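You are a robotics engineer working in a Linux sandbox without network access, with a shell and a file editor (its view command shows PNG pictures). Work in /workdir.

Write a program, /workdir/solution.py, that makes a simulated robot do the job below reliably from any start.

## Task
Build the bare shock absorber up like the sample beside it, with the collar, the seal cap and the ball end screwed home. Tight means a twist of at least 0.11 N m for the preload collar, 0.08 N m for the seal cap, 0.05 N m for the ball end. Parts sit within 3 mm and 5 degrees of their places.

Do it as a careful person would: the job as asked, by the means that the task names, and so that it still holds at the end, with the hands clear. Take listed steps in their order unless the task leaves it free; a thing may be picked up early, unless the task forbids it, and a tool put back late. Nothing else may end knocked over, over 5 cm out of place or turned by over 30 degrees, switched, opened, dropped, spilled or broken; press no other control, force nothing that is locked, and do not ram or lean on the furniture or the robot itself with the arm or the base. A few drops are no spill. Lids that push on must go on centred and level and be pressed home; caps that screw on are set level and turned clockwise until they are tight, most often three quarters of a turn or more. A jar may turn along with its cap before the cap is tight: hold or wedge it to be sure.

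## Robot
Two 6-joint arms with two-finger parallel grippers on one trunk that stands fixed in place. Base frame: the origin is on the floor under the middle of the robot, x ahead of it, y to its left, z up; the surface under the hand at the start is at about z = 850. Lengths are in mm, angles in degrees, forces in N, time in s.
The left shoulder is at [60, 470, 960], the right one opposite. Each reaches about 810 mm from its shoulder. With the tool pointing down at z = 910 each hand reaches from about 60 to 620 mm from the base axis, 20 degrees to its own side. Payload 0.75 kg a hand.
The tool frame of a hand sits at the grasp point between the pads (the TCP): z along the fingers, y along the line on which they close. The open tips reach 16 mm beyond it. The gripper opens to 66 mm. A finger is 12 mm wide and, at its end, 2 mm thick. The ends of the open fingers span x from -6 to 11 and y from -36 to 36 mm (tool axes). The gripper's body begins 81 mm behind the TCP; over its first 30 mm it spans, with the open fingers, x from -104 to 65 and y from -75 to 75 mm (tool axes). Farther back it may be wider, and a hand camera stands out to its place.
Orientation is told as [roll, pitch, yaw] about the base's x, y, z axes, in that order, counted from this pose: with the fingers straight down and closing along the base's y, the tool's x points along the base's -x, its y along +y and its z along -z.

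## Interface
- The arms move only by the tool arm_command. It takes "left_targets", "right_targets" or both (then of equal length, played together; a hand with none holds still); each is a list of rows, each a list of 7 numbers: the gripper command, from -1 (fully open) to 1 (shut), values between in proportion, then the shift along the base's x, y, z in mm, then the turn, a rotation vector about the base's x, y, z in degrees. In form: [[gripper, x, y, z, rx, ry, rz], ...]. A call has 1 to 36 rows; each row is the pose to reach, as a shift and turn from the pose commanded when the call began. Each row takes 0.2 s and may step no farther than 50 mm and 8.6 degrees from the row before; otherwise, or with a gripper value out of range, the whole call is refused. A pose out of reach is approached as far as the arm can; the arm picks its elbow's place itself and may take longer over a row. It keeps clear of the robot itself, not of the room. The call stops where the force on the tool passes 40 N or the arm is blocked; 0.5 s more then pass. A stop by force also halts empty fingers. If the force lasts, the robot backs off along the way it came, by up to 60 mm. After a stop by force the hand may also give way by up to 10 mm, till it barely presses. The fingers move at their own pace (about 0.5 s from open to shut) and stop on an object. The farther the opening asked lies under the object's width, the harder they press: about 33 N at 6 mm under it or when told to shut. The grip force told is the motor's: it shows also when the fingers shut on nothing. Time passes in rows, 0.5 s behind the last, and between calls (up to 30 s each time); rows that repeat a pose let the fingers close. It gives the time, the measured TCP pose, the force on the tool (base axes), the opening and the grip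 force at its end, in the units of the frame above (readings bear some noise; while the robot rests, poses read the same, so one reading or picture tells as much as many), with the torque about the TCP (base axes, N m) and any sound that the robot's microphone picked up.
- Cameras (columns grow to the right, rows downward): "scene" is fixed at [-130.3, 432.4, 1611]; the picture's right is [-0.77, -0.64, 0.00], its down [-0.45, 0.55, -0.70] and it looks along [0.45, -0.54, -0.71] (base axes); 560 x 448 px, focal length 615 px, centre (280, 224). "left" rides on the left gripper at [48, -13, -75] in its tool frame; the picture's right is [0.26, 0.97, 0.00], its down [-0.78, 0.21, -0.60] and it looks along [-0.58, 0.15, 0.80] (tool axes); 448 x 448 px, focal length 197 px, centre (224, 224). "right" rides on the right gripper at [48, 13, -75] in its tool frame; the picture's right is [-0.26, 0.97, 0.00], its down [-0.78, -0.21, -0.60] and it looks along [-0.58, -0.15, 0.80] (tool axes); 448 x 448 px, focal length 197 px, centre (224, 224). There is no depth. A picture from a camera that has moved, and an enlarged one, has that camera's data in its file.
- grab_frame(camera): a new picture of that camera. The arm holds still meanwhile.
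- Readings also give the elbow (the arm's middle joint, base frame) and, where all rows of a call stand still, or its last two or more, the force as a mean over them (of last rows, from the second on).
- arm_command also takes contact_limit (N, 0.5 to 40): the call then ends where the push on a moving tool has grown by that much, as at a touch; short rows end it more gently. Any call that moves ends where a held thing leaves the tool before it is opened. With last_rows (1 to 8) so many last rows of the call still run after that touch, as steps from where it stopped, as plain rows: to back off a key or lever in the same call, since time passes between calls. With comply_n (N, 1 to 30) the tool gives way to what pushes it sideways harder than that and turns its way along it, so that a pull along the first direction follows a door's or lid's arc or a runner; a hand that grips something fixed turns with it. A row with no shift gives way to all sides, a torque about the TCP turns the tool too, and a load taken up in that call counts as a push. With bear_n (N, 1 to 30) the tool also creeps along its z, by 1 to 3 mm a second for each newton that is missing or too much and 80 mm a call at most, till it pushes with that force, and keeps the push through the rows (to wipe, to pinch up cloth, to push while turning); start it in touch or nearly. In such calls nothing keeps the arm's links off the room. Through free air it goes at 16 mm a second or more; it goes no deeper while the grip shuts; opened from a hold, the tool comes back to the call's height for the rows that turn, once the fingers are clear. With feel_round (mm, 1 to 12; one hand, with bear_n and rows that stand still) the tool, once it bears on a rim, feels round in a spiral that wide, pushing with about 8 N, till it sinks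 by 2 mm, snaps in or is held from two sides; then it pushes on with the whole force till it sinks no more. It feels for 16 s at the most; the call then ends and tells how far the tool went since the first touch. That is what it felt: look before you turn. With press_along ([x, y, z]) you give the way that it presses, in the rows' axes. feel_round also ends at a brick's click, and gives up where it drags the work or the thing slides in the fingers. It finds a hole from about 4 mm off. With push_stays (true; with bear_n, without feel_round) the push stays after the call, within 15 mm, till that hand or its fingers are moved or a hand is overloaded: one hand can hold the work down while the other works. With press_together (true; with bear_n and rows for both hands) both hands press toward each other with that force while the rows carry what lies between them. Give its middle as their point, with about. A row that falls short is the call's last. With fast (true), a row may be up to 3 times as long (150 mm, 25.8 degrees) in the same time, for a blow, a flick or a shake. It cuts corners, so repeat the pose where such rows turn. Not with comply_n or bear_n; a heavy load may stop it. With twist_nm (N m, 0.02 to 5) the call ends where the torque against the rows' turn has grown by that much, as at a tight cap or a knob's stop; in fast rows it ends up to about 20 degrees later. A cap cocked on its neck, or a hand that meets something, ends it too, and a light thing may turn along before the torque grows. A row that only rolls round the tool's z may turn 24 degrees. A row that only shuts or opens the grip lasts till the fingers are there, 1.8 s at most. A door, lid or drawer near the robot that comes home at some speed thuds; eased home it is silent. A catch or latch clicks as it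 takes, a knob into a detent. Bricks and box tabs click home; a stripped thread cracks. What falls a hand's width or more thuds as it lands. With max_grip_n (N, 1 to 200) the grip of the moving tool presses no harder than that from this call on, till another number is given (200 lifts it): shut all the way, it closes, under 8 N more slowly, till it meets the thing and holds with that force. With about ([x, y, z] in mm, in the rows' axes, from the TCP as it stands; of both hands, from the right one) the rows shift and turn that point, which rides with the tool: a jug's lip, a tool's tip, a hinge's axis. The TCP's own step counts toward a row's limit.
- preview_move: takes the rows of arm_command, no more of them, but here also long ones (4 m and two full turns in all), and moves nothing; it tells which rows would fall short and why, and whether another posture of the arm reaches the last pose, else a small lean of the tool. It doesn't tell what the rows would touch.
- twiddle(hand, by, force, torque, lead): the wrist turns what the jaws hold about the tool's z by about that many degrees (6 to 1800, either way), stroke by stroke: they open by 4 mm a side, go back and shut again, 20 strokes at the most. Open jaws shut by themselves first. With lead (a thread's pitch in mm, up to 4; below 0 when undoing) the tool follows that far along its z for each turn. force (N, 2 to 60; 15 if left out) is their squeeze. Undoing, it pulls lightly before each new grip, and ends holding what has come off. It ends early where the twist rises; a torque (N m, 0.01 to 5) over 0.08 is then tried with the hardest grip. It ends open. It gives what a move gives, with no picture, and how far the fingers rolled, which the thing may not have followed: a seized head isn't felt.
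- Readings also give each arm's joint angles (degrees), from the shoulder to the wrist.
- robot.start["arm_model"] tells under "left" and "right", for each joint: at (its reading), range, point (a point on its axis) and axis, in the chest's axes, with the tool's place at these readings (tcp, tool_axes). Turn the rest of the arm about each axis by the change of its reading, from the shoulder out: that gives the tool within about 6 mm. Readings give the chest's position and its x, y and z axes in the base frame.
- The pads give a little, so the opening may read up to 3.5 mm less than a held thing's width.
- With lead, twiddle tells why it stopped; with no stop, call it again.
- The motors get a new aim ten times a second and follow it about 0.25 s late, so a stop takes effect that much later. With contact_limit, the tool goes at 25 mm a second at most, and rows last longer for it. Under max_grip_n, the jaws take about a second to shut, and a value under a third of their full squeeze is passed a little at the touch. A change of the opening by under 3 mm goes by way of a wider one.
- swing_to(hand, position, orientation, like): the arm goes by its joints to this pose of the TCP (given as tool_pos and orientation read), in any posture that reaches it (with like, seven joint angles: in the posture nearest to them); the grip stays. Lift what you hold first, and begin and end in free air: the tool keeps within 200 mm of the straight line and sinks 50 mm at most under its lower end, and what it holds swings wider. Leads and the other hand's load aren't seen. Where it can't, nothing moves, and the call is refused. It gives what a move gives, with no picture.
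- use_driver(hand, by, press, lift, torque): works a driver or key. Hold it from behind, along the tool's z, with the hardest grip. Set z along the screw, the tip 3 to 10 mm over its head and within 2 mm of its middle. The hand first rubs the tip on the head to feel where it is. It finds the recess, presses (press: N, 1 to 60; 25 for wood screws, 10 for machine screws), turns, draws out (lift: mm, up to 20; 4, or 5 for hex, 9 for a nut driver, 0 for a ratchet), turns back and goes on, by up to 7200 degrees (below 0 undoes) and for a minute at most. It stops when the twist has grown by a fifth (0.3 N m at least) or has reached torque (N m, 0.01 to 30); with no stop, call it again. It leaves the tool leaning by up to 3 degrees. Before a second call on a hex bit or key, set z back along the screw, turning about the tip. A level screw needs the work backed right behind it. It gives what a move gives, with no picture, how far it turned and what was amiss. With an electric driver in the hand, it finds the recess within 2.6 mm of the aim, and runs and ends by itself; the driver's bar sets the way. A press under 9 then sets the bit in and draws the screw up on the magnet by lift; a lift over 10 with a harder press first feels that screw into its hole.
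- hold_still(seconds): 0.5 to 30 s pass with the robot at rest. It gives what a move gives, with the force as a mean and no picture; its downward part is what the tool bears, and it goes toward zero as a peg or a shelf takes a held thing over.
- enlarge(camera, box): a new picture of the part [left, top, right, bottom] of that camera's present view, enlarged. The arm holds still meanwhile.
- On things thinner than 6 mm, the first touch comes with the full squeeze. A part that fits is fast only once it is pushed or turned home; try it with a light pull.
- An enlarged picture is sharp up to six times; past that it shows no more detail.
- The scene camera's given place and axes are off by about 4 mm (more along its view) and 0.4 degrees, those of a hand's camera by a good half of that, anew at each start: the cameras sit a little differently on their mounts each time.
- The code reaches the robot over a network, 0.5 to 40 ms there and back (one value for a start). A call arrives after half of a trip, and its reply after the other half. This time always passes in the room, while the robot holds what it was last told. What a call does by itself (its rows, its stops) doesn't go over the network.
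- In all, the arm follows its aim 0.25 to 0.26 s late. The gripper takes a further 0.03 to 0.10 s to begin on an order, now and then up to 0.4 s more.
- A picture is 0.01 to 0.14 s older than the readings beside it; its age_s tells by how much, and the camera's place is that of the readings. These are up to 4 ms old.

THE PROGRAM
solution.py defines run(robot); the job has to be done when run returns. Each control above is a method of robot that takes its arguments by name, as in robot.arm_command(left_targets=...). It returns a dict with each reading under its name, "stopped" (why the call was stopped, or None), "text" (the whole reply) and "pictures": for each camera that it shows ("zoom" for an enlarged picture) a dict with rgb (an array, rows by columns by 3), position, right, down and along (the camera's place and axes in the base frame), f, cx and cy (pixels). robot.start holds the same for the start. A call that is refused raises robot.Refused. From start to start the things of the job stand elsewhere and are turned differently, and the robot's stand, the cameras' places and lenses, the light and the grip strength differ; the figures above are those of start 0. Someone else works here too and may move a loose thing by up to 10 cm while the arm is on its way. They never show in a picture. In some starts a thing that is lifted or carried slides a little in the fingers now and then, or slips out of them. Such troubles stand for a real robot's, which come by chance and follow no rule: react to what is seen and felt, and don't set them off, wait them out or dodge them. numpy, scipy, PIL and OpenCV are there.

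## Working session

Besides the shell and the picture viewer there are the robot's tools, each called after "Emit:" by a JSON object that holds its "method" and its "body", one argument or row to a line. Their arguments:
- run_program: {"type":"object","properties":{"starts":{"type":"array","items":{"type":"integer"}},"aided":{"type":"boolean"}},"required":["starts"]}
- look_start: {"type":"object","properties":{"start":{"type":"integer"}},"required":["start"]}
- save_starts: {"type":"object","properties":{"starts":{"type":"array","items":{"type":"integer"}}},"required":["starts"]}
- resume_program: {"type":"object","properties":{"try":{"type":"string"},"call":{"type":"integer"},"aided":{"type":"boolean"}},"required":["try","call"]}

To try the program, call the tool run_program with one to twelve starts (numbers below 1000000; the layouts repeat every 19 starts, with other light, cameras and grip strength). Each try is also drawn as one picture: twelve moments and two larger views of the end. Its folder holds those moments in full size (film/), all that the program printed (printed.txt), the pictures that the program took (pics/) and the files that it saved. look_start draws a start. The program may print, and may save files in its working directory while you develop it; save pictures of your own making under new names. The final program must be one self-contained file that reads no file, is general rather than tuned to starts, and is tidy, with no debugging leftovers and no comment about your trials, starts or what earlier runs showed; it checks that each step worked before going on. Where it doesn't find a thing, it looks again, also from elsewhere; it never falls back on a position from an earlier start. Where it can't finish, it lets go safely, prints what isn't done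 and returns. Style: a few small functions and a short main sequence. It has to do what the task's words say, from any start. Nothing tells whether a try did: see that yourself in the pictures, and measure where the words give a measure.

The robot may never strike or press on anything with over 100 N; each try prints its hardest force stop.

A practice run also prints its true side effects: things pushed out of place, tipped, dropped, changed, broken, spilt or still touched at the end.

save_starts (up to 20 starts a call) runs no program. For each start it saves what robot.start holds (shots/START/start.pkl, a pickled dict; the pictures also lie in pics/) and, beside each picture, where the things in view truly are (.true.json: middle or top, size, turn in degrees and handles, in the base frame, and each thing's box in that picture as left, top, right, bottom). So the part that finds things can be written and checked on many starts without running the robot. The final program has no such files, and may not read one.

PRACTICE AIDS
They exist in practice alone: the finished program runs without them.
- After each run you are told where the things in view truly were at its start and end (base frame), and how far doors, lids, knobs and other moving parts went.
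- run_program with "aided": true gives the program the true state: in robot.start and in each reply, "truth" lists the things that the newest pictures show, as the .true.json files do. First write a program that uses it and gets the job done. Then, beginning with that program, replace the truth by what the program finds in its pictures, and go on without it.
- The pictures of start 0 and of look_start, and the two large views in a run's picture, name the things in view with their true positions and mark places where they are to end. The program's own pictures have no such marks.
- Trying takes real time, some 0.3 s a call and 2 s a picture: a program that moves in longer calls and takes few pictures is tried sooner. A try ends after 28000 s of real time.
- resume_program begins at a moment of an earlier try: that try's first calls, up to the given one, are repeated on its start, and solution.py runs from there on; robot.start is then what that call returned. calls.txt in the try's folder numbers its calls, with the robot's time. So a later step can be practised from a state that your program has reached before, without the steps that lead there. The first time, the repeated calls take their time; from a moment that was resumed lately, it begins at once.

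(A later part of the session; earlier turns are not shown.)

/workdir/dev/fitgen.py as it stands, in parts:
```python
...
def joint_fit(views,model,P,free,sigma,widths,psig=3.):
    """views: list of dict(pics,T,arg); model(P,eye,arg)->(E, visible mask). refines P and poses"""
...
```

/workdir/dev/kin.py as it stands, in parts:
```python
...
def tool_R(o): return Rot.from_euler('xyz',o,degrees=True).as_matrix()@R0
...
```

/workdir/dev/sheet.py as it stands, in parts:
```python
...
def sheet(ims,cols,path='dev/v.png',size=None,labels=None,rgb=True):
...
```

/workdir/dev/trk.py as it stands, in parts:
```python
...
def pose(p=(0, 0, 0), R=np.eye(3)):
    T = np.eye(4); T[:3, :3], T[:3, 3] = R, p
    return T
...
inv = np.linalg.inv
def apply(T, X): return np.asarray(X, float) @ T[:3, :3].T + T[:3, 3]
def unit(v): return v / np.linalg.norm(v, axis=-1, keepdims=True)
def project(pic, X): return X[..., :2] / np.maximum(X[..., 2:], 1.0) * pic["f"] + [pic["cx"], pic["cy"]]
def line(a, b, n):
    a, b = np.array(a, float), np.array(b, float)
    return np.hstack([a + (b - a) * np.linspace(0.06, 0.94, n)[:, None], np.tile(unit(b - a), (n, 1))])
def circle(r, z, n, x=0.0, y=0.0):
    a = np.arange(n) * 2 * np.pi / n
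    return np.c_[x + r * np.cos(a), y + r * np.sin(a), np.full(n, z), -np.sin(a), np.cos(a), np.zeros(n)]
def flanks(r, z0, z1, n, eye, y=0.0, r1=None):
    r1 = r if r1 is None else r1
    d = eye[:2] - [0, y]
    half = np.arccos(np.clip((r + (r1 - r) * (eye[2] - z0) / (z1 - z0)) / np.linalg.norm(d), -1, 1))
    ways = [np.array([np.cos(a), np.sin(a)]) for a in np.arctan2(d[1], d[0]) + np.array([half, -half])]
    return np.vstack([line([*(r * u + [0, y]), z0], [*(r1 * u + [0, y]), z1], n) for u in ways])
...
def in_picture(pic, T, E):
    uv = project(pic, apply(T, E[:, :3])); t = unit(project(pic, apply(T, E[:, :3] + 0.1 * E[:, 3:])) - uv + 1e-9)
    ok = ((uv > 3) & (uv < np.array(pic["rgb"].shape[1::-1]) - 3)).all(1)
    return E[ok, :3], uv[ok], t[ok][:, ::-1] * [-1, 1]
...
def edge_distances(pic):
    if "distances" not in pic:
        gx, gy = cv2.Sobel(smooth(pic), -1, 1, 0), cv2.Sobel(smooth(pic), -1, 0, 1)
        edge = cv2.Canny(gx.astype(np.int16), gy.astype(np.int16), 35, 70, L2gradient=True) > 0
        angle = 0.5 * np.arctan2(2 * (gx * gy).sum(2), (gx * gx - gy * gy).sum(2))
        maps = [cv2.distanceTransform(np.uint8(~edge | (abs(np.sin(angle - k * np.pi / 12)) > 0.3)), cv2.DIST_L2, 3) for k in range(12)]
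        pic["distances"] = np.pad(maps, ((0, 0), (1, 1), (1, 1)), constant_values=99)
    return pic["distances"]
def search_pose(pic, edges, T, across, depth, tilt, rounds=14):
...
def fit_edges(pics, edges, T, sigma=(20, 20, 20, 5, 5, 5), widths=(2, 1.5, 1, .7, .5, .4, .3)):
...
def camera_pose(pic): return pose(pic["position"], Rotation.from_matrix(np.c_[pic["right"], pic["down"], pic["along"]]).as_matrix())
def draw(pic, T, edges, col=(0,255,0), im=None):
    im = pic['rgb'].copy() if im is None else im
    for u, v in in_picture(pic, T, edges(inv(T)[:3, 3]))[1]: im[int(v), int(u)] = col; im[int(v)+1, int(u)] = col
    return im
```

View /workdir/dev/v.png

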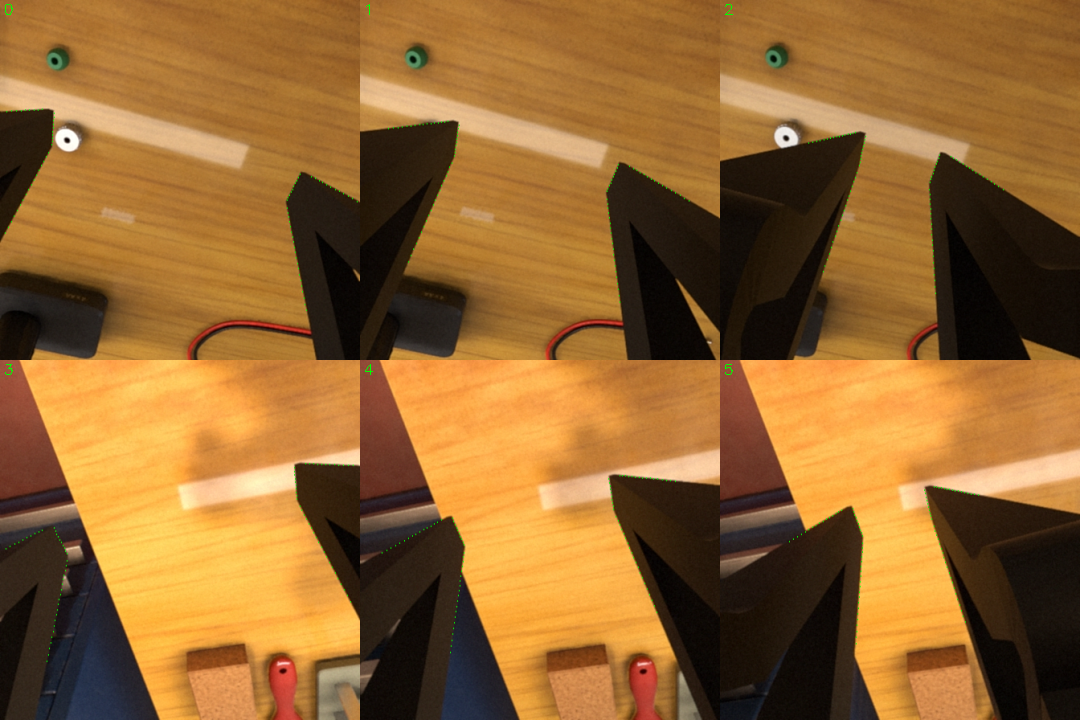

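```bash
cd /workdir; cat > dev/fitparts.py <<'E'
import sys; sys.path.insert(0,'dev')
from fitgen import *; from sheet import *; import pickle, json
import fitgen
np.set_printoptions(precision=2,suppress=True,linewidth=170)
D=pickle.load(open('dev/kin_data.pkl','rb')); S5=pickle.load(open('runs/005_start2/shots.pkl','rb'))
def truth(st):
    T={}
    for c in ('scene','left','right'):
        for t in json.load(open(f'shots/{st}/pics/000_{c}.true.json'))['things']: T[t['name']]=t
    return T
stand={0:np.array([329.,30,850]),17:np.array([372.5,-19,850])}
far=[]
for st in (0,17):
    m,B,L,R=pickle.load(open(f'runs/006_start{st}/shots.pkl','rb'))
    for h,S in (('left',L),('right',R)):
        for r in D[st,h][2]:
            if r[4]>.7: far.append((st,[s['pic'] for s in S if s['r']['clock']==r[1]['clock']][-1],r[3]))
def lathe(prof,bore,eye,n=40):
    # prof: [(r,z)] bottom to top ; edges: all rims + flanks + bore rim
    E=[circle(r,z,n) for r,z in prof[1:]]+[flanks(a[0],a[1],b[1],4,eye,r1=b[0]) for a,b in zip(prof,prof[1:])]+[circle(bore,prof[-1][1],max(12,int(bore*3))),circle(*prof[0],n)]
    E=np.vstack(E); zs=[p[1] for p in prof]; rs=[p[0] for p in prof]
    Y=E[:,None,:3]+unit(eye-E[:,:3])[:,None]*np.r_[.5:30:.5][:,None]; rr=np.hypot(Y[...,0],Y[...,1])
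    return E,~((rr+.1<np.interp(Y[...,2],zs,rs,0,0))&(rr>bore+.1)).any(1)
M={'spacer ring':(dict(r=14.,h=7.3,b=10.8,z=0.),lambda P:[(P['r'],P['z']),(P['r'],P['h'])],[37]),
 'preload collar':(dict(r=14.3,h=9.,b=10.4,z=0.),lambda P:[(P['r'],P['z']),(P['r'],P['h'])],[53,55]),
 'spring cup':(dict(r=14.,h=12.,b=2.4,z=5.),lambda P:[(P['r'],P['z']),(P['r'],P['h'])],[43]),
 'seal cap':(dict(r=9.9,h=11.5,b=2.4,z=0.,r2=9.1,z2=10.),lambda P:[(P['r'],P['z']),(P['r'],P['z2']),(P['r2'],P['h'])],[39]),
 'bump stop':(dict(r0=6.2,r=7.,h=11.,b=2.4,z=0.,r2=5.2,z2=5.),lambda P:[(P['r0'],P['z']),(P['r'],P['z2']),(P['r2'],P['h'])],[45,47])}
ims=[]
for name,(P,prof,close) in M.items():
    def model(P,eye,arg):
        o=np.array([P['x%d'%arg],P['y%d'%arg],0]) if arg is not None else np.zeros(3)
        E,vis=lathe(prof(P),P['b'],eye-o); E=E.copy(); E[:,:3]+=o; return E,vis
    views=[]
    for st in (0,17):
        c=np.array(truth(st)[name]['centre'])-stand[st]; P['x%d'%st],P['y%d'%st]=c[:2]
    for st,pic,T in far:
        c=[P['x%d'%st],P['y%d'%st],5]; uv=project(pic,apply(T,c))
        if (uv>25).all() and (uv<423).all() and pic['rgb'][int(uv[1])-12:int(uv[1])+12,int(uv[0])-12:int(uv[0])+12].max(2).mean()>90: views.append(dict(T=T.copy(),pics=[pic],args=[st]))
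    nf=len(views)
    if nf: joint_fit(views,model,P,['x0','y0','x17','y17'],[.02]*3+[.01]*3,[3,3,2,2,1.5,1],10)
    cv=[]
    for i in close:
        pic=S5[i]['pic']; T=inv(camera_pose(pic))@pose([*truth(2)[name]['centre'][:2],850]); ed=lambda e:(lambda E,v:E[v])(*model(P,e,None))
        T=search_pose(pic,ed,T,8,6,3); T,q,H=fit_edges([pic],ed,T); cv.append(dict(T=T,pics=[pic],args=[None]))
    sig=np.r_[np.tile([.1]*3+[.03]*3,nf),np.tile([10]*3+[5]*3,len(cv))]
    tile=np.tile; fitgen.np.tile=lambda a,n:sig if a is None else tile(a,n)
    print(name,nf); joint_fit(views+cv,model,P,list(P),None,[1,1,.7,.7,.5,.5,.4,.3,.3],.7); fitgen.np.tile=tile
    for v in cv[:1]+views[:1]:
        im=draw(v['pics'][0],v['T'],lambda e:(lambda E,w:E[w])(*model(P,e,v['args'][0]))); a=v['args'][0]
        u,w=project(v['pics'][0],apply(v['T'],[P.get('x%s'%a,0),P.get('y%s'%a,0),6])).astype(int); k=110 if a is None else 50
        ims.append(im[max(0,w-k):w+k,max(0,u-k):u+k])
sheet(ims,5,size=(330,330))
E
python3 dev/fitparts.py | grep -v "^median.*'b': \(2.4\|10.8\|10.4\),"
```

```text
spacer ring 21
median res 0.31 {'r': 13.91, 'h': 6.62, 'b': 9.9, 'z': -0.57, 'x0': 109.95, 'y0': -64.62, 'x17': -55.74, 'y17': 242.62}
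preload collar 19
median res 0.14 {'r': 14.26, 'h': 7.35, 'b': 10.21, 'z': -1.01, 'x0': 3.89, 'y0': -194.09, 'x17': 22.21, 'y17': -138.22}
spring cup 48
median res 0.61 {'r': 13.74, 'h': 11.53, 'b': 2.42, 'z': 4.66, 'x0': -64.41, 'y0': 60.31, 'x17': -68.64, 'y17': 341.09}
seal cap 68
median res 0.48 {'r': 9.03, 'h': 9.98, 'b': 2.0, 'z': -1.44, 'r2': 8.59, 'z2': 9.87, 'x0': 45.39, 'y0': 194.65, 'x17': 102.72, 'y17': 110.71}
bump stop 67
median res 0.26 {'r0': 6.73, 'r': 6.87, 'h': 9.11, 'b': 2.12, 'z': -1.38, 'r2': 4.92, 'z2': 4.52, 'x0': -9.94, 'y0': 181.55, 'x17': -73.4, 'y17': 3.62}
```

View /workdir/dev/v.png

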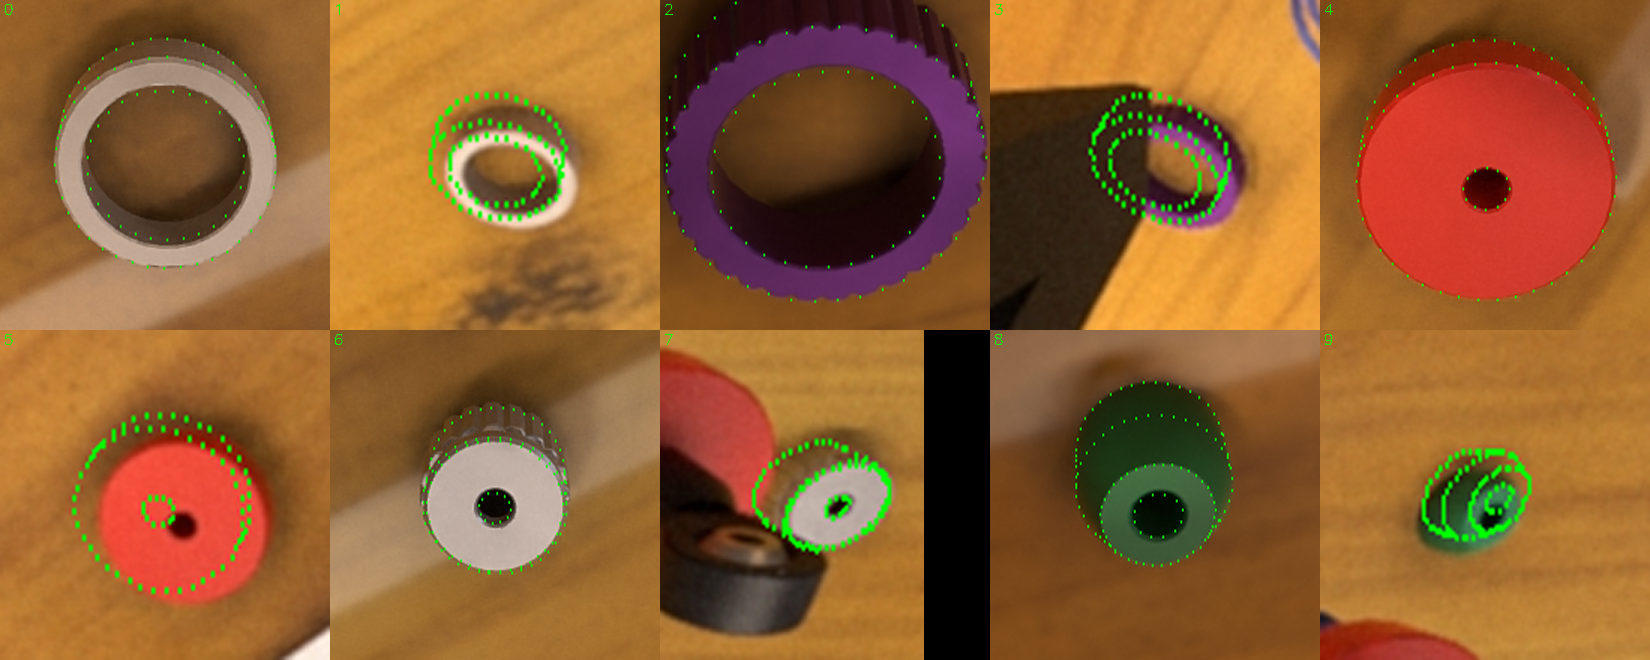

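```bash
cd /workdir; python3 - <<'E'
s=open('dev/fitparts.py').read()
s=s.replace("    nf=len(views)\n","""    nf=len(views)
    for st in (0,17):
        G=np.mgrid[-7:7:.5,-7:7:.5].reshape(2,-1).T; cost=np.zeros(len(G)); k=0
        for v in views:
            if v['args'][0]!=st: continue
            pic=v['pics'][0]; E,vis=model(P,inv(v['T'])[:3,3],st); X,uv,n=in_picture(pic,v['T'],E[vis]); bins=np.round(np.arctan2(n[:,1],n[:,0])/np.pi*12).astype(int)%12
            q=np.clip(project(pic,apply(v['T'],X+np.c_[G,0*G[:,0]][:,None])).astype(int)+1,0,449); cost+=np.minimum(edge_distances(pic)[bins,q[...,1],q[...,0]],3).mean(1); del pic['distances']; k+=1
        if k: P['x%d'%st]+=G[cost.argmin(),0];P['y%d'%st]+=G[cost.argmin(),1]; print('  ',st,k,'stand at',np.array(truth(st)[name]['centre'][:2])-[P['x%d'%st],P['y%d'%st]],end='')
""").replace("[3,3,2,2,1.5,1],10","[1.5,1],10").replace("b=10.8","b=10.5").replace("r=9.9,h=11.5,b=2.4,z=0.,r2=9.1,z2=10.","r=9.7,h=11.5,b=2.6,z=0.,r2=9.,z2=9.").replace("b=2.4,z=0.,r2=5.2","b=2.6,z=0.,r2=5.2")
open('dev/fitparts.py','w').write(s)
E
python3 dev/fitparts.py | grep -v "^median.*'b': \(2.4\|2.6\|10.5\|10.4\),"  | sed "s/median res.*'z': [05].0,.*//"
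```

```text
   0 10 stand at [326.5  29.5]   17 11 stand at [375.  -17.5]
spacer ring 21
median res 0.2 {'r': 13.92, 'h': 6.34, 'b': 10.07, 'z': -0.82, 'x0': 114.2, 'y0': -63.9, 'x17': -55.71, 'y17': 242.95}
   0 4 stand at [326.  27.]   17 15 stand at [375.5 -22.5]
preload collar 19
median res 0.14 {'r': 14.24, 'h': 7.47, 'b': 10.17, 'z': -0.83, 'x0': 8.36, 'y0': -193.31, 'x17': 22.14, 'y17': -138.05}
   0 45 stand at [325.   31.5]   17 3 stand at [374.5 -14. ]
spring cup 48
median res 0.16 {'r': 13.73, 'h': 9.79, 'b': 2.15, 'z': 2.45, 'x0': -59.8, 'y0': 60.79, 'x17': -68.57, 'y17': 340.22}
   0 26 stand at [326.5  33. ]   17 42 stand at [376.5 -20.5]
seal cap 68
median res 0.2 {'r': 9.47, 'h': 9.44, 'b': 2.12, 'z': -1.7, 'r2': 8.59, 'z2': 5.46, 'x0': 45.53, 'y0': 195.44, 'x17': 100.46, 'y17': 111.37}
   0 33 stand at [325.5  33.5]   17 34 stand at [374.5 -21.5]
bump stop 67
median res 0.18 {'r0': 6.72, 'r': 6.85, 'h': 9.08, 'b': 2.05, 'z': -1.28, 'r2': 4.9, 'z2': 4.37, 'x0': -6.91, 'y0': 181.3, 'x17': -73.39, 'y17': 3.63}
```

View /workdir/dev/v.png

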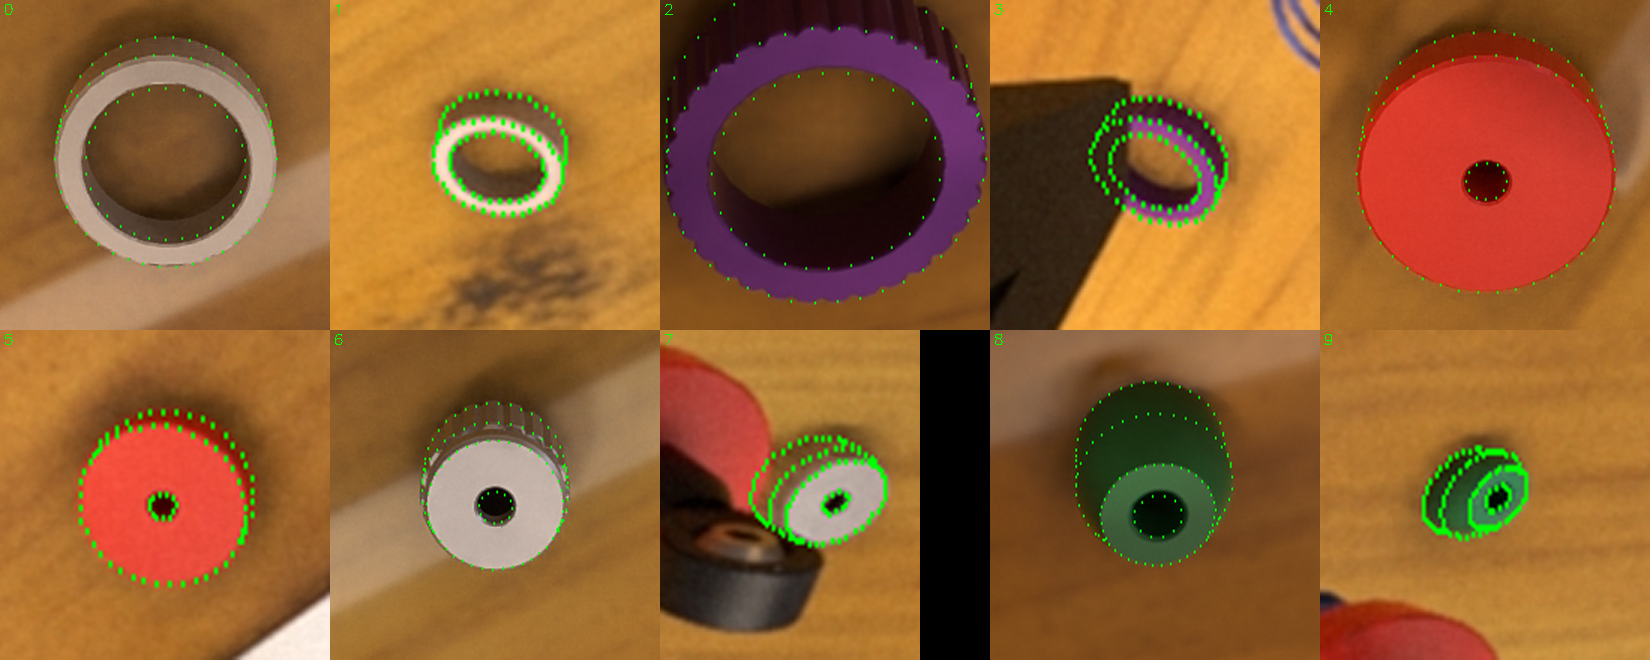

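```bash
cd /workdir
python3 -c "
import sys; sys.path.insert(0,'dev')
from trk import *; from sheet import *; from kin import tool_R; import pickle
ims=[]
for s,h in [(4,'right'),(6,'right'),(14,'left'),(8,'right'),(5,'right'),(1,'right'),(17,'left'),(13,'left')]:
    st=pickle.load(open(f'shots/{s}/start.pkl','rb')); p=st['pictures']['scene']; T=inv(camera_pose(p))@pose(st[h+'_tool_pos'],tool_R(st[h+'_orientation']))
    c=project(p,apply(T,[-15,0,-70])); k=int(135*p['f']/apply(T,[0,0,-70])[2]); z=440/(2*k)
    im=cv2.warpAffine((255*(p['rgb']/255.)**.5).astype(np.uint8),np.array([[z,0,220-z*c[0]],[0,z,220-z*c[1]]]),(440,440),flags=cv2.INTER_CUBIC)
    P=lambda X:tuple(((project(p,apply(T,X))-c)*z+220).astype(int))
    B=[[-104,-75,-81],[65,-75,-81],[65,75,-81],[-104,75,-81]]
    for a,b in zip(B,B[1:]+B[:1]): cv2.line(im,P(a),P(b),(0,255,0),1)
    cv2.line(im,P([0,0,16]),P([0,0,-200]),(255,0,0),1); cv2.circle(im,P([48,13*(1 if h=='right' else -1),-75]),4,(0,255,255),1)
    ims.append(im)
sheet(ims,4)"
```

```text
(no output)
```

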